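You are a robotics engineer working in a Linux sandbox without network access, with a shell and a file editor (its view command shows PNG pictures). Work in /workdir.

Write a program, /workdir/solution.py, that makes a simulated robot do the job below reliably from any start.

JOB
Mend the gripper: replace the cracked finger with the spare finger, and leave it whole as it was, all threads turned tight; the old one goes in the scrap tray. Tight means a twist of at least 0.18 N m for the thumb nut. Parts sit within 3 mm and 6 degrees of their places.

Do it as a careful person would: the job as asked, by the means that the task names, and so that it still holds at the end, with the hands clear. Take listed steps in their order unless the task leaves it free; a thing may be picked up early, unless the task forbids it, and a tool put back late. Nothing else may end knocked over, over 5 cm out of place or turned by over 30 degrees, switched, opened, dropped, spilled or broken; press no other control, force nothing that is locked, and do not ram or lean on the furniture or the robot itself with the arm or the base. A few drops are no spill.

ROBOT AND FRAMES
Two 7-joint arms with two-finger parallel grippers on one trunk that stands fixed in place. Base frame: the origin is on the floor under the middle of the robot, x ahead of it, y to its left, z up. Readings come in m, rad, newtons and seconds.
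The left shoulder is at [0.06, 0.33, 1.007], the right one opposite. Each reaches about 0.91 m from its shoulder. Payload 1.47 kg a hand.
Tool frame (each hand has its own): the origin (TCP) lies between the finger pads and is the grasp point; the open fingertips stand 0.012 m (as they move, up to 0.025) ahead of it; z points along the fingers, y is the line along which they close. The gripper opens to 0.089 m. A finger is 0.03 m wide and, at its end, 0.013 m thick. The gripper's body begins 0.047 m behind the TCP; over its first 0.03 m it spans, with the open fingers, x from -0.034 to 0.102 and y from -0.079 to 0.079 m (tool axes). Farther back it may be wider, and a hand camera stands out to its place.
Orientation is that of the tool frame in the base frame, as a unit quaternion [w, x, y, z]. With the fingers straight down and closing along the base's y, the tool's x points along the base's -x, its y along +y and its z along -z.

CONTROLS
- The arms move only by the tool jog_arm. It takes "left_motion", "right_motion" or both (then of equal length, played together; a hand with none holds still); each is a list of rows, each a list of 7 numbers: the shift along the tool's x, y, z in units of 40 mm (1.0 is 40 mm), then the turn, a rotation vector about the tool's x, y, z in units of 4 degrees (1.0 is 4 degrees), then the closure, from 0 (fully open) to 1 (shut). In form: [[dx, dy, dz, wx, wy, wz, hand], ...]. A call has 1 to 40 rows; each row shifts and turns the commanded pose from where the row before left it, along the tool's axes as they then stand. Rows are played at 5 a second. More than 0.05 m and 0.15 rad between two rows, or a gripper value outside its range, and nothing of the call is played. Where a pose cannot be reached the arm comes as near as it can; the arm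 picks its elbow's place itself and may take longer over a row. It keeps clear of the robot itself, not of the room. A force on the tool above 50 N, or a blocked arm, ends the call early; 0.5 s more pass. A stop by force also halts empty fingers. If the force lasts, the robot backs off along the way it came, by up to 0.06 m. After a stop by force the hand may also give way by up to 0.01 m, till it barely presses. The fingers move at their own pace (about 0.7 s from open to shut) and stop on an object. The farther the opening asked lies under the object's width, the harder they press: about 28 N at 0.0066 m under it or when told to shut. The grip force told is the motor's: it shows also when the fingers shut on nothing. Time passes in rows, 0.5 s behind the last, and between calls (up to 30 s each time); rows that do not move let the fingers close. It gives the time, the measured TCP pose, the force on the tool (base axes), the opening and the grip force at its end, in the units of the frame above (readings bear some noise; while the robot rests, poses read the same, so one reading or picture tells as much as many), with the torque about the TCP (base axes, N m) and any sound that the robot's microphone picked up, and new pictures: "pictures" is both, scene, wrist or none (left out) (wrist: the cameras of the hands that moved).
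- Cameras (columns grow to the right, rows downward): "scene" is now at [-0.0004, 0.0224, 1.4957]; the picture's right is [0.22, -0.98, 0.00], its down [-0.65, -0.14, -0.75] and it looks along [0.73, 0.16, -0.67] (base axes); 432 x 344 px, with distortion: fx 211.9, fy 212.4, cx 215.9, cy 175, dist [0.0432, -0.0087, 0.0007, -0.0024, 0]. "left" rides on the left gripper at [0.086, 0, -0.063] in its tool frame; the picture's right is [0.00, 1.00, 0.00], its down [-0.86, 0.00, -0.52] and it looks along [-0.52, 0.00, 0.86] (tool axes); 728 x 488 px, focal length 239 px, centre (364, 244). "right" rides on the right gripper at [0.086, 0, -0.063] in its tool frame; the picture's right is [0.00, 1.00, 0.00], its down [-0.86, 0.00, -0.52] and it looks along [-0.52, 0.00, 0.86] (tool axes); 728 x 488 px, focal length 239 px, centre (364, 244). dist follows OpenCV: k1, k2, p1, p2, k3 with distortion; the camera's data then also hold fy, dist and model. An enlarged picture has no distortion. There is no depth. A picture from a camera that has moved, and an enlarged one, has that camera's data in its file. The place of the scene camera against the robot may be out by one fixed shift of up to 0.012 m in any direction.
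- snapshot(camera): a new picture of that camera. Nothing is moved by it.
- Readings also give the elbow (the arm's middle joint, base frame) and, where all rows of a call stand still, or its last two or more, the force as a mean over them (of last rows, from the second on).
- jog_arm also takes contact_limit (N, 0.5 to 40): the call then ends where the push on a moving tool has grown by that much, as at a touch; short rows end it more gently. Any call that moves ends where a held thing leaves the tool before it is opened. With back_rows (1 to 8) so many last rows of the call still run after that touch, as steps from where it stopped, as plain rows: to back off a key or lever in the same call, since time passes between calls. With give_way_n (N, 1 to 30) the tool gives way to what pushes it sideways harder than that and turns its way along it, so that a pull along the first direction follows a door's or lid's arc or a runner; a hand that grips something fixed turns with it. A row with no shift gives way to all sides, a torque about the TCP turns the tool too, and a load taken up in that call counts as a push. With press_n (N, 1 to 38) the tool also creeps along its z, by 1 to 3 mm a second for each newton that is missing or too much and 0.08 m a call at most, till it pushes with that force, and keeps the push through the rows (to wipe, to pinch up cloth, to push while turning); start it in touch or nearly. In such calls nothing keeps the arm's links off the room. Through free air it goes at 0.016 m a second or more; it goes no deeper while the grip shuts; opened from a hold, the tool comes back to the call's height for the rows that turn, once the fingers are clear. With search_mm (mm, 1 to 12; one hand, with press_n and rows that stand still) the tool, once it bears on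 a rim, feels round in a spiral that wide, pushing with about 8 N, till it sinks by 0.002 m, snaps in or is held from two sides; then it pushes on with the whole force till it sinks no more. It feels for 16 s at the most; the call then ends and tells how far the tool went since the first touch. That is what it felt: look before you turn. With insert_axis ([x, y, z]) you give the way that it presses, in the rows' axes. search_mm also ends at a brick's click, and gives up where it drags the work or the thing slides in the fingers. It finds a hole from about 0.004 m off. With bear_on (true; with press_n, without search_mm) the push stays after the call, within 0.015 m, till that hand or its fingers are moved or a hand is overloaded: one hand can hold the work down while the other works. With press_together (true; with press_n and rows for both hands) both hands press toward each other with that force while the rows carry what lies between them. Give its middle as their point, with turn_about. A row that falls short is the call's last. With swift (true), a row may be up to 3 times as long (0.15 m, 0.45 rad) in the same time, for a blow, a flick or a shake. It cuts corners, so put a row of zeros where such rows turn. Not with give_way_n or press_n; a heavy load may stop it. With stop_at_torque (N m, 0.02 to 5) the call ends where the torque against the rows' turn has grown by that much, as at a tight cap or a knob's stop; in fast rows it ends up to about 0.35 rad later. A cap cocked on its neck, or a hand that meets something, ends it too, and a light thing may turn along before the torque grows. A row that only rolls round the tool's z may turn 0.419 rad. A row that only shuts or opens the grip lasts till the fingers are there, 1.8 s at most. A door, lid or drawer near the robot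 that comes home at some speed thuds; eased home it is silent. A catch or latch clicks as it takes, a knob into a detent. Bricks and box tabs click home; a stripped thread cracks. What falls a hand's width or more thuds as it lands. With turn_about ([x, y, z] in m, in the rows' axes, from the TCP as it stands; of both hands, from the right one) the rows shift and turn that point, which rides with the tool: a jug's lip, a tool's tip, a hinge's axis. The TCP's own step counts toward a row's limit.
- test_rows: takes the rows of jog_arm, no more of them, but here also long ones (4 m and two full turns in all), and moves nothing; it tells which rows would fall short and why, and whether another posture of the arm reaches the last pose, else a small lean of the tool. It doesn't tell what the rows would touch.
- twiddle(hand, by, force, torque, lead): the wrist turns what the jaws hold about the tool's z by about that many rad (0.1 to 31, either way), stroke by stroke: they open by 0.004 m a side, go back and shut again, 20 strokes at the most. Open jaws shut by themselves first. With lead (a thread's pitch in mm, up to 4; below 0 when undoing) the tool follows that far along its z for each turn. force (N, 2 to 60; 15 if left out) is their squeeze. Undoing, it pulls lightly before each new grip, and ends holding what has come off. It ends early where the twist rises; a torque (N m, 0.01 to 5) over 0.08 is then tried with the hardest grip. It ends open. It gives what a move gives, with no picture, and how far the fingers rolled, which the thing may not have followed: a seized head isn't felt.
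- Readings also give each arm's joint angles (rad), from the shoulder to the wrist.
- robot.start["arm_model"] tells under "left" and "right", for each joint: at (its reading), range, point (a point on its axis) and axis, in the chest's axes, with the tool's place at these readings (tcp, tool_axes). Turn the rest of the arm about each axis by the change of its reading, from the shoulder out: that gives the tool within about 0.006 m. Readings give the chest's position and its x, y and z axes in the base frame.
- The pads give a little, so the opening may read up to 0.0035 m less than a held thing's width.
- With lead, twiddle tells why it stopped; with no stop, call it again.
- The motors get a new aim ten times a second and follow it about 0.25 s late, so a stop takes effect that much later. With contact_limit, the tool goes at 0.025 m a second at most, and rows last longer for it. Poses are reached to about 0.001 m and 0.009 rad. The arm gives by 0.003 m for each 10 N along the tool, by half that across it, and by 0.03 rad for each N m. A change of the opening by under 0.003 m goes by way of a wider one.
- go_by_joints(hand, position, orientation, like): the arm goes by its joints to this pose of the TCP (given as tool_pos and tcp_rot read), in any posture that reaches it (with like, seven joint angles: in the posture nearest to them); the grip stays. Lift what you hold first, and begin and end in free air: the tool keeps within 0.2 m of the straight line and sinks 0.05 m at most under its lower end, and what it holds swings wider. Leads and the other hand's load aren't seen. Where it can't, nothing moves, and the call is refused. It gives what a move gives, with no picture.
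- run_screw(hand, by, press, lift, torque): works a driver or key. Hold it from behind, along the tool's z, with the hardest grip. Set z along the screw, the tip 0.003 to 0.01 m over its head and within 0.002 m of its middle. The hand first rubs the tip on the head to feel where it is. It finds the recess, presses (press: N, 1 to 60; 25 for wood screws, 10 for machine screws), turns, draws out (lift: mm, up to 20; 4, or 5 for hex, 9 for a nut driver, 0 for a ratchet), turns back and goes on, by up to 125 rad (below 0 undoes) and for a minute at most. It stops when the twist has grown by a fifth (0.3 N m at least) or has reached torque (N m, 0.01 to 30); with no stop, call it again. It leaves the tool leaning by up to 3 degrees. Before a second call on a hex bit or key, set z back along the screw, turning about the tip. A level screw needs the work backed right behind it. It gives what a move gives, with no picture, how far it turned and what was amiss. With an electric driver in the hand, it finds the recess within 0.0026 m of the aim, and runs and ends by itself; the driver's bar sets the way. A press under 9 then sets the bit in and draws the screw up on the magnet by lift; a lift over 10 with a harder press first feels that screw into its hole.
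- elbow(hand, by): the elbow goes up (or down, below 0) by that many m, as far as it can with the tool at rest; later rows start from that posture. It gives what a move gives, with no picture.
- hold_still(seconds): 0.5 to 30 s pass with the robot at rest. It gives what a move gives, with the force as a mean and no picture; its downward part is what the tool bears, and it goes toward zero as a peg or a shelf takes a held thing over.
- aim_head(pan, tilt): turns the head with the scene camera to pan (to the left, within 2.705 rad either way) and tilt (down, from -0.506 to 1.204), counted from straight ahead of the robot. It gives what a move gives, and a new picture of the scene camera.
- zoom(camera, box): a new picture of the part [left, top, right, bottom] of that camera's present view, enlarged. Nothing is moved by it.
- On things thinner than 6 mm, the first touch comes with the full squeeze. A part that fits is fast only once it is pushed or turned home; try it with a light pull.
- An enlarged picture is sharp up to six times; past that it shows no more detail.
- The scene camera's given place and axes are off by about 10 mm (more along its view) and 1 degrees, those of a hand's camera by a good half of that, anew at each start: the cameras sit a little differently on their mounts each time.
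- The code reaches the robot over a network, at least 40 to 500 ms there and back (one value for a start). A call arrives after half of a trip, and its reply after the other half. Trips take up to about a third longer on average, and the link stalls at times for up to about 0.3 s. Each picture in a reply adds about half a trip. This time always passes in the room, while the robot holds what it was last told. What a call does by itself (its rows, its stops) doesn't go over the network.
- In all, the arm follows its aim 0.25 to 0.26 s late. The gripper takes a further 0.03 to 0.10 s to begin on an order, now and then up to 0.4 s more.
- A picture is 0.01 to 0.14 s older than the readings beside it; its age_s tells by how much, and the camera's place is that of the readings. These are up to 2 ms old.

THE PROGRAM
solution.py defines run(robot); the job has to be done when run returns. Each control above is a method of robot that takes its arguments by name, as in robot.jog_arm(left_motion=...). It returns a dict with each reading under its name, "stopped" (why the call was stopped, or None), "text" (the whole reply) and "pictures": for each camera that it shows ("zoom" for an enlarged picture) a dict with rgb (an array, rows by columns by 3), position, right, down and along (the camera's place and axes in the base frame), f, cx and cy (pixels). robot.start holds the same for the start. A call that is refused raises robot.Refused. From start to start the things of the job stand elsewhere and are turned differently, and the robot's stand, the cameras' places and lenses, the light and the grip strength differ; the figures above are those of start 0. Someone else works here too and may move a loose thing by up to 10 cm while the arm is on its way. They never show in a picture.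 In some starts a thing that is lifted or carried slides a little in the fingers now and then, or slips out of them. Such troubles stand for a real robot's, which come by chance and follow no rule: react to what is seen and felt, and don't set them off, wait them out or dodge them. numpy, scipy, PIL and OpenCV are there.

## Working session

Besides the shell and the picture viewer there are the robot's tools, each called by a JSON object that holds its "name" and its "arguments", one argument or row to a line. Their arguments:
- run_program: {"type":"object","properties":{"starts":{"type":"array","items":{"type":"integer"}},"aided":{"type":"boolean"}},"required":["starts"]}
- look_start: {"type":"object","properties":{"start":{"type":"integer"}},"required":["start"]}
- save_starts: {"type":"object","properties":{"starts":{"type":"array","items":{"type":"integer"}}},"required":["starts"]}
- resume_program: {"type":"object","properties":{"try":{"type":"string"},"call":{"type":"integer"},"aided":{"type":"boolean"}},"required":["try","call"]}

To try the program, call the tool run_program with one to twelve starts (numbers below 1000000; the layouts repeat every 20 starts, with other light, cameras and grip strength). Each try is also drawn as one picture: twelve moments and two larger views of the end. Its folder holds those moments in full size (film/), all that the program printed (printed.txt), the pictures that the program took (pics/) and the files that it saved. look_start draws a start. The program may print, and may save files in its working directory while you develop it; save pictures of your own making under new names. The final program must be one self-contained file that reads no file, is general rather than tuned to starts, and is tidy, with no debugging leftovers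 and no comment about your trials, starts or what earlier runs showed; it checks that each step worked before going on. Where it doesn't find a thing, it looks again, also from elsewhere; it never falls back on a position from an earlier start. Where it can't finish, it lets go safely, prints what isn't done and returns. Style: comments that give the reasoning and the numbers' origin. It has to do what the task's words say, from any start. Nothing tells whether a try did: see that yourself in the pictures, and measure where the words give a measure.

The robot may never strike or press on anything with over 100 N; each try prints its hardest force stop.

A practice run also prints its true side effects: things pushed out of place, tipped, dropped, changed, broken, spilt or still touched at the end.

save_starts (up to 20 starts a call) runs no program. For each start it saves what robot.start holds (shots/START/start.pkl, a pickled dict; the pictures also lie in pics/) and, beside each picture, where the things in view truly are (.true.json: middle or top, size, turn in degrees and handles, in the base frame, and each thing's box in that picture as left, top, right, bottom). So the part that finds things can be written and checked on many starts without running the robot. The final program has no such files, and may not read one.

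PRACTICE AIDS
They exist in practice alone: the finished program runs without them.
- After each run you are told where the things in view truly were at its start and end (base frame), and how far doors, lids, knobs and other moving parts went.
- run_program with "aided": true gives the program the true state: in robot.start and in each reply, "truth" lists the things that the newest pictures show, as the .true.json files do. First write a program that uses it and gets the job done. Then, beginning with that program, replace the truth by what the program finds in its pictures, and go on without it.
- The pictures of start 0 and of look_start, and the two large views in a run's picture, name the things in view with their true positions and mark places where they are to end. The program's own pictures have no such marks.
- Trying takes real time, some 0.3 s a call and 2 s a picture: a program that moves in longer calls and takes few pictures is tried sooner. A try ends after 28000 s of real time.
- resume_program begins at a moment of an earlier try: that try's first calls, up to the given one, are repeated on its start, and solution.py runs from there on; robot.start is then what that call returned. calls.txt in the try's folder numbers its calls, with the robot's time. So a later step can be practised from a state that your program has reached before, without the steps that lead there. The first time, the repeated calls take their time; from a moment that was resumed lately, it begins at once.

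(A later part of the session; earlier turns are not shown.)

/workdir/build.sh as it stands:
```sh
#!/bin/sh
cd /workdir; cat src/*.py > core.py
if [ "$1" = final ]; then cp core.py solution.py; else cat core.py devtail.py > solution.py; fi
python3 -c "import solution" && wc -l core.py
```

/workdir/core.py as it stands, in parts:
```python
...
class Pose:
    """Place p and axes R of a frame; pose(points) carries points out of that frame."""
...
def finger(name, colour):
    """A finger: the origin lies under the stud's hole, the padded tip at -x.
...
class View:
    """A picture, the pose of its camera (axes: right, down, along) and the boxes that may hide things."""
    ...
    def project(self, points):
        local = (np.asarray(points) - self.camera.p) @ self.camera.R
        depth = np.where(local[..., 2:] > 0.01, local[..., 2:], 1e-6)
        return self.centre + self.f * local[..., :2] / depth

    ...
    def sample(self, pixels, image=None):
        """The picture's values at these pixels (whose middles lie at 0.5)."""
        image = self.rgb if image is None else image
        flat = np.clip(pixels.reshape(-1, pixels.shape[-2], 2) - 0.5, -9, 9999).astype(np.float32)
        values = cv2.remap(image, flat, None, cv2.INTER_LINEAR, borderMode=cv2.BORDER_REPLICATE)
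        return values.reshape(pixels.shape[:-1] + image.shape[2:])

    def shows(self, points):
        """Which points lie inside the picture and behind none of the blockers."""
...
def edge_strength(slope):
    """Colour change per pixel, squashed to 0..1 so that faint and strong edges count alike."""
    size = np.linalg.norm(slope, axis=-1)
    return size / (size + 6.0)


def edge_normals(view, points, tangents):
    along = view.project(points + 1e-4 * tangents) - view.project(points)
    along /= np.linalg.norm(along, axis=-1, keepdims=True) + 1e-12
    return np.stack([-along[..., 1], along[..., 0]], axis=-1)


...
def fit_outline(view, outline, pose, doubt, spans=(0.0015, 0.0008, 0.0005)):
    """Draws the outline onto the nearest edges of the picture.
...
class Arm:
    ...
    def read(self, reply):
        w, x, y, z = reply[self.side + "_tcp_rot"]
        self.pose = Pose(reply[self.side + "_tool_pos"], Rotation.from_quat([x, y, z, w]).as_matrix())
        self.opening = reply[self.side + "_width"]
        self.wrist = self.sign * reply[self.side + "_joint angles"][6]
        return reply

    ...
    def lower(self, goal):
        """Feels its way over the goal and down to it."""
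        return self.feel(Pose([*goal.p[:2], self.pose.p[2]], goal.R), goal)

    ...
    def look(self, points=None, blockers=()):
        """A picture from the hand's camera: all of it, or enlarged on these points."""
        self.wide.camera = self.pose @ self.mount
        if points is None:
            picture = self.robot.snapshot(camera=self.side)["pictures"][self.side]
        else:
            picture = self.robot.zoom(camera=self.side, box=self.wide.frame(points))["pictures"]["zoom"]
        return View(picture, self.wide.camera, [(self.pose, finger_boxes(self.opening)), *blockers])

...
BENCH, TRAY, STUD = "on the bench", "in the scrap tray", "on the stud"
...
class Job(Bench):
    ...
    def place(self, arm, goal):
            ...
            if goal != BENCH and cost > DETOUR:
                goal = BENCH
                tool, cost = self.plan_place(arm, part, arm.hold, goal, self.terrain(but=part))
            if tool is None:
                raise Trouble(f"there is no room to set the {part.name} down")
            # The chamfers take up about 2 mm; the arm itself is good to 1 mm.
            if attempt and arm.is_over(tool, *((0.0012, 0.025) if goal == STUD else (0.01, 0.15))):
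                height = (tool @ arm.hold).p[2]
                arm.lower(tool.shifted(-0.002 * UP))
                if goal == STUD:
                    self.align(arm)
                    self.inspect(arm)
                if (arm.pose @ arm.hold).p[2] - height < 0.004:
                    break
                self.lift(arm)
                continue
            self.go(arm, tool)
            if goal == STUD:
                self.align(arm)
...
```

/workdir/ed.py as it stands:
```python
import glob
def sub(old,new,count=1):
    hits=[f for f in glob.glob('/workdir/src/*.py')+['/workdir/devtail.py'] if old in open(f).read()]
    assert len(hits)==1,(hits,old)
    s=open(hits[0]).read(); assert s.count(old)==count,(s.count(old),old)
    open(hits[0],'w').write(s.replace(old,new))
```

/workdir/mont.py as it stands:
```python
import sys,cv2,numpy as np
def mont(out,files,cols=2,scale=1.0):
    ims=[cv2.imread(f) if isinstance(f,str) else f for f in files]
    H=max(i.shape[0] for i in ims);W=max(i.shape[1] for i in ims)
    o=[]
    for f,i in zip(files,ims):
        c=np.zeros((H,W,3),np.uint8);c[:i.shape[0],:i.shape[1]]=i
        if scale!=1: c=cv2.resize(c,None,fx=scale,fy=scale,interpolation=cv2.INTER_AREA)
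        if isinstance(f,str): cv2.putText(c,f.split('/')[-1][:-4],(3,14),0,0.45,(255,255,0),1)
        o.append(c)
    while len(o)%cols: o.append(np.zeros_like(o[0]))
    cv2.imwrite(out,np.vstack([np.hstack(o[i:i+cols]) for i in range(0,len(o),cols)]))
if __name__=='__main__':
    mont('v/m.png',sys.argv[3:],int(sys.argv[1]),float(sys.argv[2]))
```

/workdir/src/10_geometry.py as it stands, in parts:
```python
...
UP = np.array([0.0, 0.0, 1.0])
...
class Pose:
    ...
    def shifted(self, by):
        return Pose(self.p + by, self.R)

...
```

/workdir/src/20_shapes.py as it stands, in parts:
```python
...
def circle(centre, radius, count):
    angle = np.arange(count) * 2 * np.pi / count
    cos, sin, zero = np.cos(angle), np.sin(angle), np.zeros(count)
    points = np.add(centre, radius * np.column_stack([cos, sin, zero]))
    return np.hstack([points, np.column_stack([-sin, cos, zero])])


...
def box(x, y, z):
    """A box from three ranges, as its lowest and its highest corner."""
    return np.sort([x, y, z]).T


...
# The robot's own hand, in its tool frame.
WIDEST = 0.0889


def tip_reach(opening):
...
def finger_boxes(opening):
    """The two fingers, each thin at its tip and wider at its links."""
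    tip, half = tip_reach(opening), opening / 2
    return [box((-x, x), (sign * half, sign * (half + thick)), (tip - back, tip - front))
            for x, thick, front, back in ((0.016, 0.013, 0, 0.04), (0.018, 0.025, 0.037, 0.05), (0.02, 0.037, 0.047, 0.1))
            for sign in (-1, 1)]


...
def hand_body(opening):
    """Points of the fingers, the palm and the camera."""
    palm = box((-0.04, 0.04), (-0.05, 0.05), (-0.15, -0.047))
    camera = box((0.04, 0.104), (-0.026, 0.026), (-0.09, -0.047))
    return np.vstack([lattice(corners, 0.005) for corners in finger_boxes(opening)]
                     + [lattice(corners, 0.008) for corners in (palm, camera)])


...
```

View /workdir/runs/013_start2/film.png

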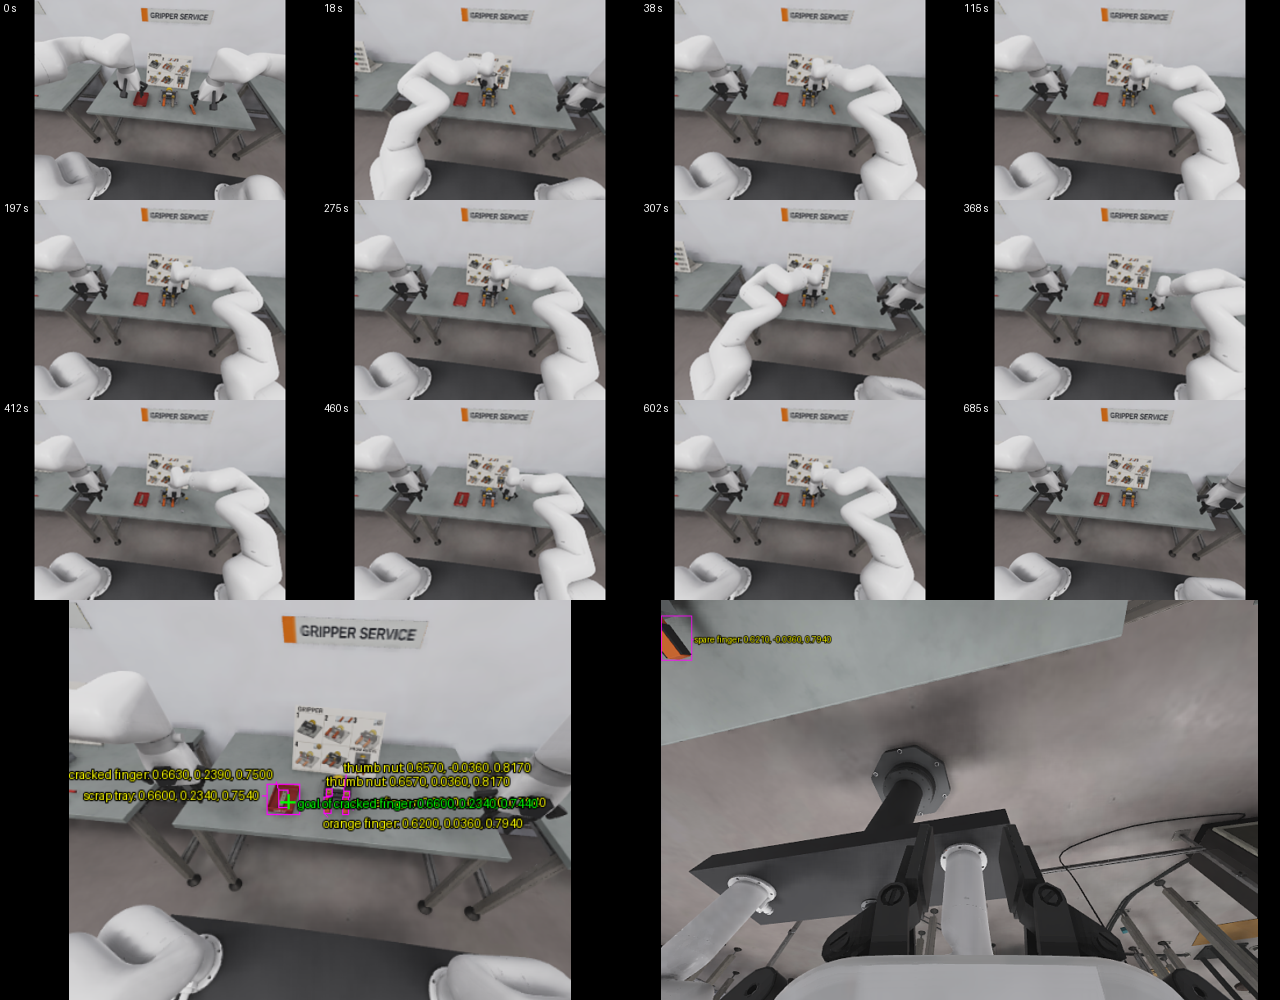

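```bash
cd /workdir && python3 mont.py 3 0.66 runs/013_start2/pics/084_left.png runs/013_start2/fit070.jpg runs/013_start2/fit074.jpg runs/013_start2/pics/101_right.png runs/013_start2/fit104.jpg runs/013_start2/fit063.jpg
```

```text
(no output)
```

View /workdir/v/m.png

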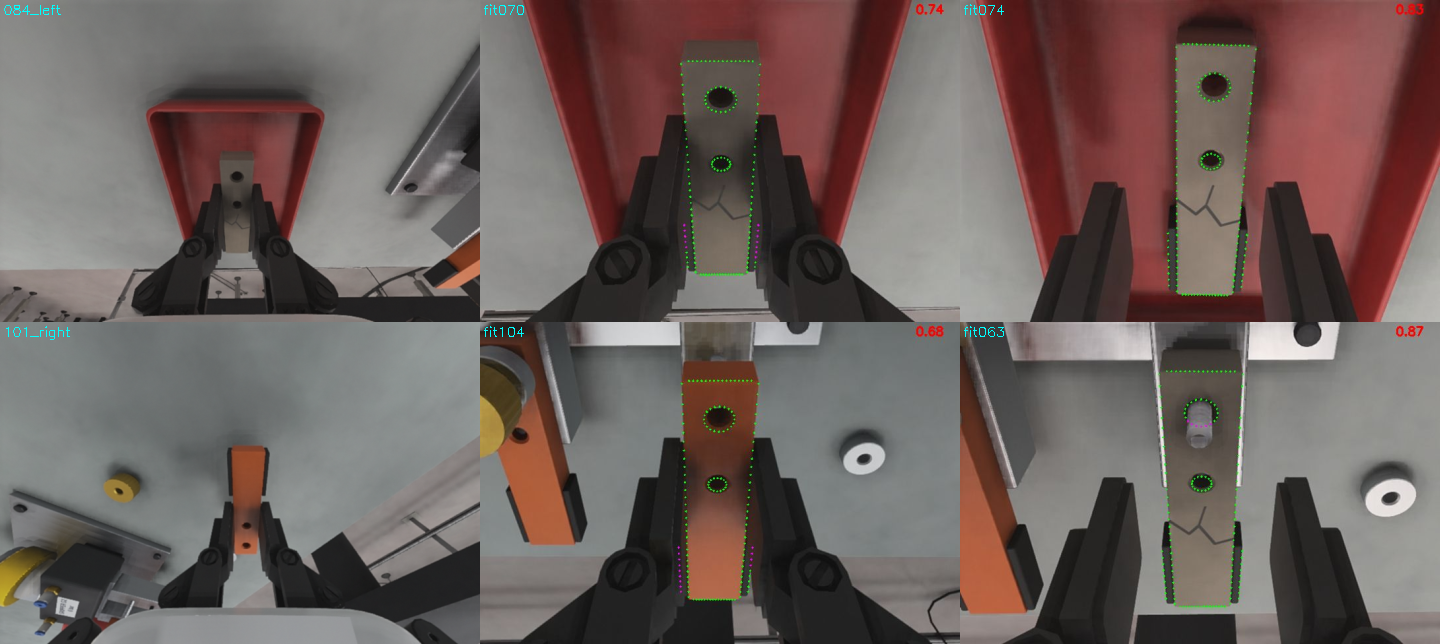

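```bash
cd /workdir && cat > summ.py <<'EOF'
import sys,re,glob,numpy as np
def vec(l):
    m=re.search(r'\[([-\d. ]+)\] (y|pitch )(-?[\d.]+)',l[12:]); return (np.array(m.group(1).split(),float),float(m.group(3))) if m else None
for d in sys.argv[1:]:
    L=open(d+'/log.txt').read().split('\n'); out=[]; hold=None; last={}
    for l in L:
        n=l[1:4].strip(); b=l[13:]
        if b.startswith('> pick'): out.append('P:'+b.split()[2][:3]); hold=None
        elif b.startswith('> recover'): out.append(f'RECOVER@{n}')
        elif b.startswith('> find') and 'tray' not in b and int(n)>14: out.append(f'FIND@{n}')
        elif b.startswith('= inspect'):
            v=vec(l)
            if 'False' in b: out.append(f'inspFail@{n}')
            elif hold and (abs(v[0]-hold[0]).max()>1.2 or abs(v[1]-hold[1])>2): out.append(f'SLID@{n}{(v[0]-hold[0]).round(1)}{v[1]-hold[1]:.0f}')
            hold=v
        elif b.startswith('= measure') and 'None' in b: out.append(f'none@{n}:{b.split()[3][:3]}')
        elif 'stopped in' in b:
            v=vec(l); out.append(f'T@{n}(z{v[0][2]:.0f})' if 'TOUCH' in b else f'STOP@{n}:{b.split("stopped in")[1][:70]}')
        elif 'Traceback' in l: out.append('CRASH')
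        elif b.strip().startswith('twi'):
            out.append('tw'+re.search(r'rolled: (\S+)',b).group(1)[:4]+('!' if 'rose to' in b else '')+('off' if 'come off' in b else ''))
        if re.search(r'sound|thud|crack[s ]|click|heard',b) and 'cracked' not in b: out.append(f'SOUND@{n}')
        if b.startswith('= measure') and 'None' not in b:
            k=b.split()[3]; sh=float(re.search(r' (\d\.\d\d) ',b).group(1)); last[k]=min(last.get(k,1),sh)
    print(d.split('/')[-1],' '.join(out),'| min',last)
EOF
python3 summ.py runs/013_*
```

```text
013_start2 tw-14. tw-14. tw-10.off T@37(z27) P:col P:cra P:spa none@86:col P:spa T@101(z100) P:col T@128(z88) P:thu tw14.9 tw14.9 tw7.88! tw0.38! | min {'gripper': 0.86, 'spare': 0.68, 'thumb': 0.93, 'collar': 0.99, 'cracked': 0.68}
013_start21 none@11:spa tw-14. tw-14. tw-8.9off P:col P:cra P:spa P:col P:thu tw14.9 tw14.9 tw8.02! tw0.01! | min {'gripper': 0.89, 'spare': 0.71, 'thumb': 0.93, 'collar': 0.87, 'cracked': 0.73}
013_start36 tw-14. tw-14. tw-9.2off P:col none@50:spa T@52(z28) P:cra T@67(z31) P:spa T@86(z27) P:spa T@107(z81) SLID@110[ 0.3  0.  -0.6]-4 T@119(z76) P:col P:thu T@157(z100) tw14.9 tw14.9 tw7.69! tw0.03! | min {'gripper': 0.91, 'spare': 0.69, 'thumb': 0.95, 'collar': 0.9, 'cracked': 0.69}
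013_start8 tw-14. tw-14. tw-9.7off P:col P:cra T@77(z32) P:spa none@84:spa FIND@84 P:spa P:spa P:col P:thu T@150(z104) tw14.9 tw14.9 tw8.13! tw0.03! | min {'gripper': 0.85, 'spare': 0.68, 'thumb': 0.97, 'collar': 0.99, 'cracked': 0.75}
```

```bash
cd /workdir && cat > fitlib.py <<'EOF'
from core import *
import pickle,glob,re
from PIL import Image
def load(d,n):
    D=pickle.load(open(f'{d}/fit{n:03d}.pkl','rb')); zs=sorted(glob.glob(d+'/pics/*_zoom.png'))
    rgb=np.array(Image.open(zs[D['z']-1]).convert('RGB'))
    v=View(dict(rgb=rgb,f=D['f'],cx=D['c'][0],cy=D['c'][1]),Pose(*D['cam']),[(Pose(p,R),b) for p,R,b in D['blockers']])
    return v,Pose(*D['guess']),D
def fits(pattern,name):
    for d in sorted(glob.glob(pattern)):
        L=open(d+'/log.txt').read().split('\n')
        for i,l in enumerate(L):
            if '= measure' in l and name in l: yield d,int(l[1:4]),'None' not in l,'= inspect' in L[i+1]
EOF
cat > t8.py <<'EOF'
from fitlib import *
np.set_printoptions(precision=2,suppress=True,linewidth=200)
# mean edge strength against signed offset, per group of outline samples
T=finger('f','orange'); O=T.outline
r0=np.hypot(O[:,0],O[:,1]); r1=np.hypot(O[:,0]+0.025,O[:,1])
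G={'hole':r0<0.005,'dowel':r1<0.004,'side_front':(abs(abs(O[:,1])-0.0099)<1e-5)&(O[:,0]>-0.05),'side_pad':(abs(abs(O[:,1])-0.0099)<1e-5)&(O[:,0]<=-0.05),'pad':abs(O[:,1])>0.012,'heel':(O[:,0]>0.0118)&(abs(O[:,1])<0.009),'tip':(O[:,0]<-0.0847)}
out=np.zeros((len(O),3)); out[G['hole']]=O[G['hole'],:3]*(1,1,0); out[G['dowel']]=(O[G['dowel'],:3]+(0.025,0,0))*(1,1,0)
for k in('side_front','side_pad','pad'): out[G[k],1]=np.sign(O[G[k],1])
out[G['heel'],0]=1; out[G['tip'],0]=-1; out/=np.linalg.norm(out,axis=1)[:,None]
offs=np.arange(-1.2,1.21,0.15)*1e-3
print(' '*22,offs*1e3)
for name in('spare','cracked'):
 for held in(False,True):
  S=np.zeros((len(O),len(offs)));N=np.zeros(len(O))
  for d,n,ok,h in fits('runs/013_*',name):
    if not ok or h!=held: continue
    v,g,D=load(d,n); p,sh=fit_outline(v,O,g,(0.003,0.003,0.002,0.01,0.05,0.05))
    P=p(O[:,None,:3]+offs[:,None]*out[:,None]); vis=v.shows(p(O[:,:3])); nrm=edge_normals(v,p(O[:,:3]),O[:,3:]@p.R.T)
    px=v.project(P); s=edge_strength((v.sample(px+nrm[:,None]*0.75)-v.sample(px-nrm[:,None]*0.75))/1.5)
    S+=s*vis[:,None]; N+=vis
  for k,m in G.items(): print(f'{name:8s}{held:d} {k:11s}',S[m].sum(0)/max(1,N[m].sum()))
EOF
python3 t8.py
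```

```text
                       [-1.2  -1.05 -0.9  -0.75 -0.6  -0.45 -0.3  -0.15 -0.    0.15  0.3   0.45  0.6   0.75  0.9   1.05  1.2 ]
spare   0 hole        [0.52 0.54 0.54 0.55 0.55 0.54 0.56 0.61 0.69 0.76 0.74 0.63 0.45 0.31 0.23 0.18 0.16]
spare   0 dowel       [0.36 0.39 0.42 0.45 0.47 0.47 0.48 0.5  0.52 0.52 0.52 0.51 0.51 0.51 0.51 0.49 0.44]
spare   0 side_front  [0.14 0.16 0.19 0.27 0.43 0.61 0.74 0.83 0.86 0.83 0.73 0.59 0.44 0.32 0.27 0.25 0.24]
spare   0 side_pad    [0.14 0.14 0.17 0.25 0.43 0.62 0.76 0.86 0.9  0.88 0.78 0.69 0.62 0.5  0.34 0.22 0.19]
spare   0 pad         [0.13 0.15 0.18 0.25 0.4  0.43 0.53 0.75 0.79 0.71 0.49 0.28 0.23 0.17 0.16 0.17 0.17]
spare   0 heel        [0.16 0.22 0.3  0.42 0.56 0.64 0.68 0.76 0.78 0.75 0.68 0.59 0.49 0.39 0.3  0.24 0.19]
spare   0 tip         [0.17 0.21 0.26 0.35 0.45 0.61 0.72 0.8  0.82 0.79 0.71 0.6  0.49 0.42 0.36 0.31 0.27]
spare   1 hole        [0.44 0.43 0.43 0.42 0.43 0.45 0.48 0.54 0.6  0.64 0.62 0.54 0.43 0.34 0.26 0.22 0.19]
spare   1 dowel       [0.29 0.32 0.35 0.36 0.37 0.37 0.37 0.37 0.37 0.38 0.4  0.42 0.45 0.49 0.54 0.55 0.51]
spare   1 side_front  [0.2  0.21 0.24 0.28 0.37 0.51 0.62 0.66 0.65 0.63 0.55 0.47 0.4  0.34 0.3  0.28 0.26]
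spare   1 side_pad    [0.18 0.18 0.19 0.24 0.36 0.55 0.71 0.82 0.87 0.88 0.81 0.71 0.67 0.57 0.43 0.31 0.26]
spare   1 pad         [0.15 0.15 0.16 0.22 0.38 0.46 0.62 0.74 0.71 0.64 0.49 0.37 0.35 0.32 0.31 0.29 0.28]
spare   1 heel        [0.25 0.28 0.29 0.33 0.39 0.43 0.47 0.62 0.64 0.59 0.5  0.41 0.34 0.3  0.26 0.22 0.21]
spare   1 tip         [0.35 0.43 0.49 0.56 0.66 0.75 0.81 0.86 0.88 0.87 0.81 0.79 0.74 0.65 0.58 0.5  0.4 ]
cracked 0 hole        [0.49 0.45 0.46 0.47 0.46 0.45 0.45 0.45 0.58 0.76 0.75 0.5  0.25 0.18 0.18 0.18 0.17]
cracked 0 dowel       [0.37 0.41 0.42 0.38 0.36 0.35 0.31 0.3  0.31 0.35 0.39 0.44 0.54 0.6  0.66 0.66 0.55]
cracked 0 side_front  [0.17 0.19 0.2  0.2  0.22 0.4  0.6  0.83 0.9  0.84 0.58 0.44 0.41 0.36 0.35 0.36 0.36]
cracked 0 side_pad    [0.18 0.19 0.16 0.16 0.23 0.47 0.74 0.88 0.92 0.9  0.66 0.65 0.71 0.62 0.42 0.21 0.19]
cracked 0 pad         [0.15 0.14 0.15 0.28 0.58 0.64 0.64 0.85 0.9  0.88 0.67 0.41 0.31 0.2  0.18 0.18 0.15]
cracked 0 heel        [0.15 0.18 0.18 0.2  0.31 0.55 0.66 0.69 0.71 0.7  0.61 0.35 0.18 0.16 0.16 0.16 0.17]
cracked 0 tip         [0.15 0.19 0.24 0.32 0.53 0.69 0.81 0.85 0.86 0.85 0.8  0.68 0.52 0.37 0.29 0.22 0.17]
cracked 1 hole        [0.4  0.37 0.36 0.35 0.37 0.4  0.38 0.41 0.49 0.58 0.54 0.4  0.23 0.18 0.16 0.14 0.14]
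cracked 1 dowel       [0.21 0.25 0.28 0.29 0.29 0.29 0.29 0.26 0.26 0.25 0.27 0.33 0.37 0.43 0.51 0.54 0.49]
cracked 1 side_front  [0.17 0.17 0.16 0.18 0.25 0.39 0.48 0.53 0.59 0.55 0.42 0.34 0.29 0.24 0.21 0.21 0.19]
cracked 1 side_pad    [0.17 0.16 0.15 0.16 0.22 0.39 0.67 0.84 0.9  0.89 0.7  0.6  0.69 0.62 0.44 0.27 0.21]
cracked 1 pad         [0.17 0.14 0.13 0.23 0.43 0.52 0.49 0.51 0.52 0.47 0.41 0.35 0.32 0.31 0.31 0.31 0.32]
cracked 1 heel        [0.16 0.17 0.16 0.21 0.28 0.32 0.33 0.41 0.48 0.46 0.33 0.23 0.18 0.18 0.14 0.13 0.12]
cracked 1 tip         [0.21 0.25 0.31 0.44 0.56 0.73 0.8  0.84 0.85 0.83 0.8  0.72 0.58 0.45 0.3  0.25 0.22]
```

```bash
cd /workdir && python3 - <<'EOF'
from ed import sub
sub("circle((0, 0, 0.012), 0.00415, 20), circle((-0.025, 0, 0.0112), 0.0028, 16)","circle((0, 0, 0.012), 0.0043, 20), circle((-0.025, 0, 0.012), 0.0037, 16)")
EOF
./build.sh; sed -i 's/r1<0.004/r1<0.0045/' t8.py; python3 t8.py | egrep "hole|dowel|-1.2"; grep -n "spare" runs/013_start8/log.txt | cut -c1-150 | head -22; sed -n '/^\[10[4-9]/p;/^\[1[12][0-9]/p' runs/013_start36/log.txt | cut -c1-160 | head -34
```

```text
1236 core.py
                       [-1.2  -1.05 -0.9  -0.75 -0.6  -0.45 -0.3  -0.15 -0.    0.15  0.3   0.45  0.6   0.75  0.9   1.05  1.2 ]
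spare   0 hole        [0.55 0.55 0.55 0.55 0.54 0.55 0.6  0.68 0.77 0.77 0.64 0.44 0.29 0.22 0.18 0.15 0.14]
spare   0 dowel       [0.49 0.53 0.55 0.57 0.57 0.54 0.51 0.48 0.44 0.41 0.39 0.38 0.37 0.35 0.33 0.31 0.27]
spare   1 hole        [0.43 0.43 0.42 0.43 0.45 0.47 0.52 0.6  0.67 0.65 0.56 0.43 0.33 0.25 0.2  0.18 0.17]
spare   1 dowel       [0.37 0.41 0.44 0.46 0.46 0.44 0.41 0.39 0.38 0.38 0.37 0.37 0.37 0.35 0.35 0.33 0.3 ]
cracked 0 hole        [0.46 0.46 0.48 0.49 0.47 0.44 0.4  0.57 0.79 0.79 0.51 0.21 0.17 0.18 0.19 0.18 0.18]
cracked 0 dowel       [0.3  0.38 0.47 0.51 0.51 0.42 0.38 0.4  0.38 0.4  0.37 0.34 0.36 0.37 0.36 0.32 0.26]
cracked 1 hole        [0.37 0.35 0.35 0.37 0.4  0.38 0.39 0.48 0.6  0.58 0.4  0.21 0.16 0.15 0.14 0.13 0.13]
cracked 1 dowel       [0.19 0.23 0.3  0.34 0.34 0.32 0.29 0.3  0.31 0.3  0.3  0.28 0.27 0.3  0.29 0.26 0.24]
11:[  9   16.1] > find spare finger left
12:[ 10   16.1] = sweep spare finger 0.06 [-32.2 101.7   0. ] y7.9 t0.0 0.8s
15:[ 13   30.6] = sweep spare finger 0.40 [  51.5 -172.7    0. ] y-140.1 t0.0 0.6s
16:[ 14   30.6] = measure right spare finger   0.85 c1.0 [  50.8 -173.3   -0.2] y-140.0 t0.1
46:[ 37  231.0] = sweep spare finger 0.41 [  50.4 -173.7    0. ] y-140.1 t0.0 0.3s
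47:[ 38  231.0] = measure right spare finger   0.91 c1.0 [  50.8 -174.     0.1] y-140.2 t0.1
51:[ 41  234.3] = sweep spare finger 0.24 [  52.3 -171.     0. ] y-140.1 t0.0 0.3s
52:[ 42  234.3] = measure right spare finger   0.79 c1.0 [  52.2 -172.4   -0.1] y-139.9 t0.0
74:[ 58  256.6] = sweep spare finger 0.39 [  53.5 -171.     0. ] y-140.1 t0.0 0.3s
75:[ 59  256.6] = measure right spare finger   0.86 c1.0 [  52.2 -172.5   -1. ] y-139.9 t0.0
105:[ 81  304.6] > bring spare finger on the stud
106:[ 81  304.6] > pick spare finger on the stud
107:[ 81  304.6] = plan_grasp spare finger on the stud right [  76.6 -151.9   28.4] y40.1 t11.5 open 0.036
110:[ 84  316.1] = measure right spare finger   0.23 c0.2 None
111:[ 84  316.1] > find spare finger right
112:[ 85  316.1] = sweep spare finger 0.37 [ 102.2 -123.8    0. ] y-140.1 t0.0 0.6s
113:[ 86  316.1] = measure right spare finger   0.91 c1.0 [ 101.3 -124.3    0.4] y-139.9 t0.0
114:[ 86  316.1] > pick spare finger on the stud
115:[ 86  316.1] = plan_grasp spare finger on the stud right [ 103.9 -122.1   31.2] y40.1 t22.9 open 0.036
117:[ 88  319.5] = measure right spare finger   0.87 c1.0 [ 103.2 -125.     0.3] y-140.0 t0.1
123:[ 93  333.2] = measure right spare finger   0.83 c1.0 [  55.3 -124.5   15.9] y-139.9 t0.8
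130:[ 99  336.9] = measure right spare finger   0.80 c1.0 [  63.9 -252.1   36.4] y-84.3 t0.3
[104  371.8]   jog r ri=3 [-30.9  -1.  110.4] y-0.2 t0.2 F [-0.3  0.1  0. ] Tz 0.05 w 19.9 27.9 j3 -0.1 j7 0.4 
[105  371.8] = measure right gripper   0.95 c1.0 [ 0.2 35.1  0.4] y-0.1 t0.1
[106  371.8] = measure right spare finger   0.75 c1.0 [-0.2 -0.2 84.3] y-0.1 t0.2
[106  371.8] = inspect right True [30.8 -0.  25.6] pitch -0.1
[107  378.1]   jog r ri=21 co=6 [-29.9   0.5  81.2] y0.2 t0.2 F [-0.2 -0.9  0.5] Tz -0.03 w 19.9 28.0 j3 -0.1 j7 0.4 stopped in row 19 (right hand): TOUCH
[109  379.6] = measure right gripper   0.98 c1.0 [ 0.9 36.1 -0.7] y0.0 t0.1
[110  379.6] = measure right spare finger   0.69 c1.0 [ 0.2  0.6 56.9] y0.2 t3.5
[110  379.6] = inspect right True [31.1  0.  25. ] pitch -3.7
[111  385.1]   jog r ri=15 co=6 [-30.1  -1.6 111. ] y0.2 t0.1 F [0.1 0.5 0.4] Tz 0.0 w 19.9 27.6 j3 -0.1 j7 0.4 
[112  385.1] = measure right spare finger   0.73 c1.0 [ 0.7 -1.5 85.8] y0.2 t3.7
[112  385.1] = inspect right True [30.8  0.  25.1] pitch -3.8
[113  387.5]   jog r ri=3 [-28.    3.  111.5] y0.4 t3.7 F [ 0.3  0.6 -0.3] Tz 0.0 w 19.9 27.8 j3 -0.1 j7 0.4 
[114  387.5] = measure right gripper   0.94 c1.0 [ 1.2 37.3  0.9] y0.2 t0.2
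[115  387.5] = measure right spare finger   0.71 c1.0 [ 0.6  2.2 83.6] y0.4 t0.2
[115  387.5] = inspect right True [31.3  0.  25.1] pitch -3.6
[116  390.6]   jog r ri=3 [-30.6   0.3 111.2] y-0.2 t3.7 F [-0.2 -0.1 -0.5] Tz -0.03 w 19.9 27.8 j3 -0.1 j7 0.4 
[117  390.6] = measure right gripper   0.95 c1.0 [-0.7 35.6 -0.5] y0.1 t0.2
[118  390.6] = measure right spare finger   0.72 c1.0 [-0.6  0.5 84.6] y-0.2 t0.1
[118  390.6] = inspect right True [30.8  0.  25.1] pitch -3.8
[119  397.4]   jog r ri=21 co=6 [-28.7  -1.   76.1] y-0.4 t4.1 F [-0.4  0.8  1. ] Tz 0.0 w 19.9 28.0 j3 -0.1 j7 0.4 stopped in row 21 (right hand): TOUCH
[121  398.9] = measure right gripper   0.98 c1.0 [-0.  35.8 -0.6] y-0.1 t0.1
[122  398.9] = measure right spare finger   0.72 c1.0 [-0.2 -0.3 48.8] y-0.4 t0.4
[122  398.9] = inspect right True [31.5  0.1 24.5] pitch -4.0
[123  402.0]   jog r ri=2 [-30.1  -0.1  74.9] y-0.2 t4.0 F [-0.6  0.6  0.3] Tz -0.05 w 33.9 0.1 j3 -0.1 j7 0.4 
[124  403.4]   jog r ri=2 [-28.9  -1.2  96.6] y-0.3 t4.1 F [-1.   0.9 -1.2] Tz 0.02 w 33.9 0.1 j3 -0.1 j7 0.4 
[125  403.4] = measure right gripper   0.98 c1.0 [ 0.1 35.1 -0.3] y0.0 t0.1
[126  403.4] = measure right spare finger   0.84 c1.0 [-0.6 -0.1 49.8] y-0.1 t1.7
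[126  403.4] > bring collar on the stud
[126  403.4] > pick collar on the stud
[126  403.4] = plan_grasp collar on the stud right [-81.  -83.8  27.8] y-9.7 t0.0 open 0.039
[127  407.3]   jog r ri=2 [-28.9  -1.   96.4] y-0.3 t4.1 F [-0.1  0.9  0.1] Tz 0.03 w 38.8 0.1 j3 -0.1 j7 0.4 
[128  409.9]   jog r ri=8 [-83.  -80.9  60.8] y-9.7 t0.2 F [-0.8  0.  -0.4] Tz 0.0 w 38.8 0.1 j3 -0.2 j7 0.5 
[129  409.9] = measure right collar   1.00 c1.0 [-81.  -82.8   0.8] y13.4 t0.0
```

```bash
cd /workdir && cat > t9.py <<'EOF'
from fitlib import *
T=finger('f','orange'); O=T.outline; r1=np.hypot(O[:,0]+0.025,O[:,1]); O=O[r1>0.0045]
V=[]
for name in('spare','cracked'):
  for d,n,ok,h in fits('runs/013_*',name):
    if ok:
        v,g,D=load(d,n); p,sh=fit_outline(v,O,g,(0.003,0.003,0.002,0.01,0.05,0.05)); V.append((v,p))
R=[]
for cx in np.arange(-0.0265,-0.0234,0.00025):
 for r in np.arange(0.002,0.0042,0.00015):
  for z in(0.012,0.011,0.010):
    C=circle((cx,0,z),r,16); s=[]
    for v,p in V[::2]:
        P=p(C[:,:3]); nrm=edge_normals(v,P,C[:,3:]@p.R.T); px=v.project(P)
        s.append(edge_strength((v.sample((px+nrm*0.75)[None])-v.sample((px-nrm*0.75)[None]))/1.5).mean())
    R.append((np.mean(s),cx*1e3,r*1e3,z*1e3))
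for r in sorted(R)[::-1][:8]: print(np.round(r,2))
EOF
python3 t9.py
```

```text
[  0.77 -24.     2.9   11.  ]
[  0.76 -24.     2.75  11.  ]
[  0.74 -23.75   2.9   11.  ]
[  0.74 -24.     3.8   12.  ]
[  0.72 -23.75   2.75  11.  ]
[  0.71 -24.     3.95  12.  ]
[  0.7  -24.     3.05  11.  ]
[  0.7  -24.25   2.9   11.  ]
```

```bash
cd /workdir && python3 - <<'EOF'
from ed import sub
sub("circle((-0.025, 0, 0.012), 0.0037, 16)","circle((-0.024, 0, 0.011), 0.00285, 16)")
sub('''                arm.lower(tool.shifted(-0.002 * UP))
                if goal == STUD:
''','''                arm.lower(tool.shifted(-0.002 * (goal == STUD) * UP))
                if goal == STUD:
''')
sub('''WIDEST = 0.0889
''','''WIDEST = 0.0889
PALM = box((-0.04, 0.04), (-0.05, 0.05), (-0.15, -0.047))
''')
sub('''    palm = box((-0.04, 0.04), (-0.05, 0.05), (-0.15, -0.047))
''','')
sub("for corners in (palm, camera)","for corners in (PALM, camera)")
sub("[(self.pose, finger_boxes(self.opening)), *blockers]","[(self.pose, [PALM, *finger_boxes(self.opening)]), *blockers]")
EOF
./build.sh
```

```text
1236 core.py
```

{"name": "run_program", "arguments": {
  "starts": [4,7,9,10,11,12,33,14,35,17,18,19]
}}

```text
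start 4: the program ran to its end; ended at 719 s after 229 calls; force stops 0; side effects: none; picture: runs/014_start4/film.png
truly, at the start (base frame, m): orange finger middle [0.67, 0.036, 0.794], turned -90.0 degrees; clamp collar middle [0.707, 0.036, 0.804], turned -90.0 degrees; spare finger middle [0.651, -0.196, 0.746], turned 121.0 degrees; clamp collar middle [0.707, -0.036, 0.804], turned -90.0 degrees; thumb nut middle [0.707, 0.036, 0.817], turned -90.0 degrees; thumb nut middle [0.707, -0.036, 0.817], turned -90.0 degrees; cracked finger middle [0.671, -0.036, 0.794], turned -90.0 degrees; scrap tray top [0.71, 0.24, 0.744], turned 90.0 degrees
truly, at the end (base frame, m): orange finger middle [0.67, 0.036, 0.794], turned -90.0 degrees; spare finger middle [0.671, -0.035, 0.794], turned -90.0 degrees; clamp collar middle [0.707, -0.035, 0.804], turned -91.0 degrees; thumb nut middle [0.707, 0.036, 0.817], turned -90.0 degrees; thumb nut middle [0.707, -0.036, 0.817], turned 62.0 degrees; cracked finger middle [0.714, 0.24, 0.75], turned -90.0 degrees; scrap tray top [0.71, 0.24, 0.744], turned 90.0 degrees
The gripper is mended.

start 7: the program ran to its end; ended at 355 s after 118 calls; force stops 0; side effects: none; picture: runs/014_start7/film.png
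truly, at the start (base frame, m): orange finger middle [0.62, 0.036, 0.794], turned -90.0 degrees; clamp collar middle [0.657, 0.036, 0.804], turned -90.0 degrees; spare finger middle [0.616, -0.16, 0.746], turned -157.0 degrees; clamp collar middle [0.657, -0.036, 0.804], turned -90.0 degrees; thumb nut middle [0.657, 0.036, 0.817], turned -90.0 degrees; thumb nut middle [0.657, -0.036, 0.817], turned -90.0 degrees; cracked finger middle [0.621, -0.036, 0.794], turned -90.0 degrees; scrap tray top [0.572, 0.096, 0.744], turned 169.0 degrees; scrap tray middle [0.572, 0.096, 0.754], turned -11.0 degrees
truly, at the end (base frame, m): orange finger middle [0.62, 0.036, 0.794], turned -90.0 degrees; clamp collar middle [0.657, 0.036, 0.804], turned -90.0 degrees; spare finger middle [0.616, -0.16, 0.746], turned -157.0 degrees; clamp collar middle [0.715, -0.241, 0.744], turned -63.0 degrees; thumb nut middle [0.657, 0.036, 0.817], turned -90.0 degrees; thumb nut middle [0.718, -0.16, 0.749], turned -135.0 degrees; cracked finger middle [0.551, -0.087, 0.746], turned -39.0 degrees; scrap tray top [0.572, 0.096, 0.744], turned 169.0 degrees
Stopped, as the cracked finger could not be set down in the scrap tray. Not done: put the cracked finger in the scrap tray; fit the spare finger; put the collar on; put the thumb nut on; turn the thumb nut tight.

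start 9: the program ran to its end; ended at 536 s after 203 calls; force stops 0; side effects: none; picture: runs/014_start9/film.png
truly, at the start (base frame, m): orange finger middle [0.62, 0.036, 0.794], turned -90.0 degrees; clamp collar middle [0.657, 0.036, 0.804], turned -90.0 degrees; spare finger middle [0.718, -0.199, 0.746], turned 125.0 degrees; clamp collar middle [0.657, -0.036, 0.804], turned -90.0 degrees; thumb nut middle [0.657, 0.036, 0.817], turned -90.0 degrees; thumb nut middle [0.657, -0.036, 0.817], turned -90.0 degrees; cracked finger middle [0.621, -0.036, 0.794], turned -90.0 degrees; scrap tray top [0.66, 0.24, 0.744], turned 90.0 degrees; scrap tray middle [0.66, 0.24, 0.754], turned -90.0 degrees
truly, at the end (base frame, m): orange finger middle [0.62, 0.036, 0.794], turned -90.0 degrees; spare finger middle [0.62, -0.036, 0.794], turned -90.0 degrees; clamp collar middle [0.597, -0.101, 0.744], turned -24.0 degrees; thumb nut middle [0.657, 0.036, 0.817], turned -90.0 degrees; thumb nut middle [0.682, -0.163, 0.749], turned 66.0 degrees; cracked finger middle [0.665, 0.241, 0.75], turned -90.0 degrees; scrap tray top [0.66, 0.24, 0.744], turned 90.0 degrees; scrap tray middle [0.66, 0.24, 0.754], turned -90.0 degrees
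Stopped, as the collar lies where no hand can grip it. Not done: put the collar on; put the thumb nut on; turn the thumb nut tight.

start 10: the program ran to its end; ended at 437 s after 149 calls; force stops 0; side effects: none; picture: runs/014_start10/film.png
truly, at the start (base frame, m): orange finger middle [0.621, 0.036, 0.794], turned -90.0 degrees; clamp collar middle [0.657, 0.036, 0.804], turned -90.0 degrees; spare finger middle [0.596, -0.26, 0.746], turned -83.0 degrees; clamp collar middle [0.657, -0.036, 0.804], turned -90.0 degrees; thumb nut middle [0.657, 0.036, 0.817], turned -90.0 degrees; thumb nut middle [0.657, -0.036, 0.817], turned -90.0 degrees; cracked finger middle [0.621, -0.036, 0.794], turned -90.0 degrees; scrap tray top [0.66, 0.24, 0.744], turned 90.0 degrees
truly, at the end (base frame, m): orange finger middle [0.621, 0.036, 0.794], turned -90.0 degrees; spare finger middle [0.63, -0.241, 0.746], turned -81.0 degrees; clamp collar middle [0.579, -0.121, 0.744], turned -70.0 degrees; thumb nut middle [0.657, 0.036, 0.817], turned -90.0 degrees; thumb nut middle [0.659, -0.161, 0.749], turned 46.0 degrees; cracked finger middle [0.662, 0.243, 0.75], turned -90.0 degrees; scrap tray top [0.66, 0.24, 0.744], turned 90.0 degrees; scrap tray middle [0.66, 0.24, 0.754], turned -90.0 degrees
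Stopped, as the spare finger could not be set down on the stud. Not done: fit the spare finger; put the collar on; put the thumb nut on; turn the thumb nut tight.

start 11: the program ran to its end; ended at 589 s after 175 calls; force stops 0; side effects: none; picture: runs/014_start11/film.png
truly, at the start (base frame, m): orange finger middle [0.67, 0.036, 0.794], turned -90.0 degrees; clamp collar middle [0.707, 0.036, 0.804], turned -90.0 degrees; spare finger middle [0.585, -0.112, 0.746], turned -107.0 degrees; clamp collar middle [0.707, -0.036, 0.804], turned -90.0 degrees; thumb nut middle [0.707, 0.036, 0.817], turned -90.0 degrees; thumb nut middle [0.707, -0.036, 0.817], turned -90.0 degrees; cracked finger middle [0.671, -0.036, 0.794], turned -90.0 degrees; scrap tray top [0.71, 0.24, 0.744], turned 90.0 degrees; scrap tray middle [0.71, 0.24, 0.754], turned -90.0 degrees
truly, at the end (base frame, m): orange finger middle [0.67, 0.036, 0.794], turned -90.0 degrees; spare finger middle [0.671, -0.036, 0.794], turned -90.0 degrees; clamp collar middle [0.707, -0.036, 0.804], turned -90.0 degrees; thumb nut middle [0.707, 0.036, 0.817], turned -90.0 degrees; thumb nut middle [0.707, -0.036, 0.817], turned -170.0 degrees; cracked finger middle [0.708, 0.241, 0.75], turned -90.0 degrees; scrap tray top [0.71, 0.24, 0.744], turned 90.0 degrees
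The gripper is mended.

start 12: the program ran to its end; ended at 583 s after 172 calls; force stops 0; side effects: none; picture: runs/014_start12/film.png
truly, at the start (base frame, m): orange finger middle [0.62, 0.086, 0.794], turned -90.0 degrees; clamp collar middle [0.657, 0.086, 0.804], turned -90.0 degrees; spare finger middle [0.574, -0.115, 0.746], turned -42.0 degrees; clamp collar middle [0.657, 0.014, 0.804], turned -90.0 degrees; thumb nut middle [0.657, 0.086, 0.817], turned -90.0 degrees; thumb nut middle [0.657, 0.014, 0.817], turned -90.0 degrees; cracked finger middle [0.62, 0.014, 0.794], turned -90.0 degrees; scrap tray top [0.66, 0.29, 0.744], turned 90.0 degrees
truly, at the end (base frame, m): orange finger middle [0.62, 0.086, 0.794], turned -90.0 degrees; spare finger middle [0.621, 0.014, 0.794], turned -90.0 degrees; clamp collar middle [0.658, 0.015, 0.804], turned -154.0 degrees; thumb nut middle [0.657, 0.086, 0.817], turned -90.0 degrees; thumb nut middle [0.657, 0.014, 0.817], turned -77.0 degrees; cracked finger middle [0.664, 0.291, 0.75], turned -90.0 degrees; scrap tray top [0.66, 0.29, 0.744], turned 90.0 degrees; scrap tray middle [0.66, 0.29, 0.754], turned -90.0 degrees
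The gripper is mended.

start 33: the program ran to its end; ended at 652 s after 181 calls; force stops 0; side effects: none; picture: runs/014_start33/film.png
truly, at the start (base frame, m): orange finger middle [0.621, -0.064, 0.794], turned -90.0 degrees; clamp collar middle [0.657, -0.064, 0.804], turned -90.0 degrees; spare finger middle [0.552, -0.017, 0.746], turned 14.0 degrees; clamp collar middle [0.657, -0.136, 0.804], turned -90.0 degrees; thumb nut middle [0.657, -0.064, 0.817], turned -90.0 degrees; thumb nut middle [0.657, -0.136, 0.817], turned -90.0 degrees; cracked finger middle [0.621, -0.136, 0.794], turned -90.0 degrees; scrap tray top [0.66, 0.14, 0.744], turned 90.0 degrees
truly, at the end (base frame, m): orange finger middle [0.621, -0.064, 0.794], turned -90.0 degrees; spare finger middle [0.621, -0.136, 0.794], turned -90.0 degrees; clamp collar middle [0.658, -0.136, 0.804], turned -62.0 degrees; thumb nut middle [0.657, -0.136, 0.817], turned -8.0 degrees; cracked finger middle [0.663, 0.142, 0.75], turned -90.0 degrees; scrap tray top [0.66, 0.14, 0.744], turned 90.0 degrees
The gripper is mended.

start 14: the program ran to its end; ended at 697 s after 244 calls; force stops 0; side effects: none; picture: runs/014_start14/film.png
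truly, at the start (base frame, m): orange finger middle [0.62, 0.036, 0.794], turned -90.0 degrees; clamp collar middle [0.657, 0.036, 0.804], turned -90.0 degrees; spare finger middle [0.701, -0.208, 0.746], turned 104.0 degrees; clamp collar middle [0.657, -0.036, 0.804], turned -90.0 degrees; thumb nut middle [0.657, 0.036, 0.817], turned -90.0 degrees; thumb nut middle [0.657, -0.036, 0.817], turned -90.0 degrees; cracked finger middle [0.621, -0.036, 0.794], turned -90.0 degrees; scrap tray top [0.66, 0.24, 0.744], turned 90.0 degrees; scrap tray middle [0.66, 0.24, 0.754], turned -90.0 degrees
truly, at the end (base frame, m): orange finger middle [0.62, 0.036, 0.794], turned -90.0 degrees; spare finger middle [0.621, -0.036, 0.794], turned -90.0 degrees; thumb nut middle [0.545, -0.286, 0.749], turned -164.0 degrees; cracked finger middle [0.662, 0.241, 0.75], turned -90.0 degrees; scrap tray top [0.66, 0.24, 0.744], turned 90.0 degrees; scrap tray middle [0.66, 0.24, 0.754], turned -90.0 degrees
The thumb nut slipped out; looking for it.
Stopped, as the thumb nut was not found. Not done: put the thumb nut on; turn the thumb nut tight.

start 35: the program ran to its end; ended at 613 s after 183 calls; force stops 0; side effects: none; picture: runs/014_start35/film.png
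truly, at the start (base frame, m): orange finger middle [0.62, 0.136, 0.794], turned -90.0 degrees; clamp collar middle [0.657, 0.136, 0.804], turned -90.0 degrees; spare finger middle [0.621, -0.16, 0.746], turned 76.0 degrees; clamp collar middle [0.657, 0.064, 0.804], turned -90.0 degrees; thumb nut middle [0.657, 0.136, 0.817], turned -90.0 degrees; thumb nut middle [0.657, 0.064, 0.817], turned -90.0 degrees; cracked finger middle [0.62, 0.064, 0.794], turned -90.0 degrees; scrap tray top [0.538, 0.062, 0.744], turned 1.0 degrees; scrap tray middle [0.538, 0.062, 0.754], turned -179.0 degrees
truly, at the end (base frame, m): orange finger middle [0.62, 0.136, 0.794], turned -90.0 degrees; clamp collar middle [0.657, 0.136, 0.804], turned -90.0 degrees; spare finger middle [0.621, 0.064, 0.794], turned -90.0 degrees; clamp collar middle [0.658, 0.064, 0.804], turned -90.0 degrees; thumb nut middle [0.657, 0.136, 0.817], turned -90.0 degrees; thumb nut middle [0.657, 0.064, 0.817], turned 137.0 degrees; cracked finger middle [0.538, 0.057, 0.75], turned -177.0 degrees; scrap tray top [0.538, 0.062, 0.744], turned 1.0 degrees
The cracked finger slipped out; looking for it.
The gripper is mended.

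start 17: the program ran to its end; ended at 598 s after 187 calls; force stops 0; side effects: none; picture: runs/014_start17/film.png
truly, at the start (base frame, m): orange finger middle [0.621, 0.036, 0.794], turned -90.0 degrees; clamp collar middle [0.657, 0.036, 0.804], turned -90.0 degrees; spare finger middle [0.56, -0.245, 0.746], turned -147.0 degrees; clamp collar middle [0.657, -0.036, 0.804], turned -90.0 degrees; thumb nut middle [0.657, 0.036, 0.817], turned -90.0 degrees; thumb nut middle [0.657, -0.036, 0.817], turned -90.0 degrees; cracked finger middle [0.621, -0.036, 0.794], turned -90.0 degrees; scrap tray top [0.66, 0.24, 0.744], turned 90.0 degrees; scrap tray middle [0.66, 0.24, 0.754], turned -90.0 degrees
truly, at the end (base frame, m): orange finger middle [0.621, 0.036, 0.794], turned -90.0 degrees; spare finger middle [0.621, -0.036, 0.794], turned -89.0 degrees; clamp collar middle [0.656, -0.036, 0.804], turned -72.0 degrees; thumb nut middle [0.657, 0.036, 0.817], turned -90.0 degrees; thumb nut middle [0.657, -0.036, 0.817], turned -64.0 degrees; cracked finger middle [0.663, 0.243, 0.75], turned -90.0 degrees; scrap tray top [0.66, 0.24, 0.744], turned 90.0 degrees; scrap tray middle [0.66, 0.24, 0.754], turned -90.0 degrees
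The gripper is mended.

start 18: the program ran to its end; ended at 845 s after 272 calls; force stops 0; side effects: none; picture: runs/014_start18/film.png
truly, at the start (base frame, m): orange finger middle [0.62, 0.036, 0.794], turned -90.0 degrees; clamp collar middle [0.657, 0.036, 0.804], turned -90.0 degrees; spare finger middle [0.672, -0.193, 0.746], turned 80.0 degrees; clamp collar middle [0.657, -0.036, 0.804], turned -90.0 degrees; thumb nut middle [0.657, 0.036, 0.817], turned -90.0 degrees; thumb nut middle [0.657, -0.036, 0.817], turned -90.0 degrees; cracked finger middle [0.621, -0.036, 0.794], turned -90.0 degrees; scrap tray top [0.66, 0.24, 0.744], turned 90.0 degrees; scrap tray middle [0.66, 0.24, 0.754], turned -90.0 degrees
truly, at the end (base frame, m): orange finger middle [0.62, 0.036, 0.794], turned -90.0 degrees; spare finger middle [0.621, -0.036, 0.794], turned -90.0 degrees; clamp collar middle [0.656, -0.036, 0.804], turned -94.0 degrees; thumb nut middle [0.657, 0.036, 0.817], turned -90.0 degrees; thumb nut middle [0.657, -0.036, 0.817], turned -156.0 degrees; cracked finger middle [0.666, 0.242, 0.75], turned -90.0 degrees; scrap tray top [0.66, 0.24, 0.744], turned 90.0 degrees; scrap tray middle [0.66, 0.24, 0.754], turned -90.0 degrees
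The gripper is mended.

start 19: the program ran to its end; ended at 635 s after 193 calls; force stops 0; side effects: none; picture: runs/014_start19/film.png
truly, at the start (base frame, m): orange finger middle [0.62, 0.036, 0.794], turned -90.0 degrees; clamp collar middle [0.657, 0.036, 0.804], turned -90.0 degrees; spare finger middle [0.698, -0.152, 0.746], turned -111.0 degrees; clamp collar middle [0.657, -0.036, 0.804], turned -90.0 degrees; thumb nut middle [0.657, 0.036, 0.817], turned -90.0 degrees; thumb nut middle [0.657, -0.036, 0.817], turned -90.0 degrees; cracked finger middle [0.621, -0.036, 0.794], turned -90.0 degrees; scrap tray top [0.66, 0.24, 0.744], turned 90.0 degrees; scrap tray middle [0.66, 0.24, 0.754], turned -90.0 degrees
truly, at the end (base frame, m): orange finger middle [0.62, 0.036, 0.794], turned -90.0 degrees; spare finger middle [0.621, -0.036, 0.794], turned -90.0 degrees; clamp collar middle [0.658, -0.036, 0.804], turned -108.0 degrees; thumb nut middle [0.657, 0.036, 0.817], turned -90.0 degrees; thumb nut middle [0.657, -0.036, 0.817], turned 164.0 degrees; cracked finger middle [0.664, 0.242, 0.75], turned -90.0 degrees; scrap tray top [0.66, 0.24, 0.744], turned 90.0 degrees; scrap tray middle [0.66, 0.24, 0.754], turned -90.0 degrees
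The gripper is mended.
```

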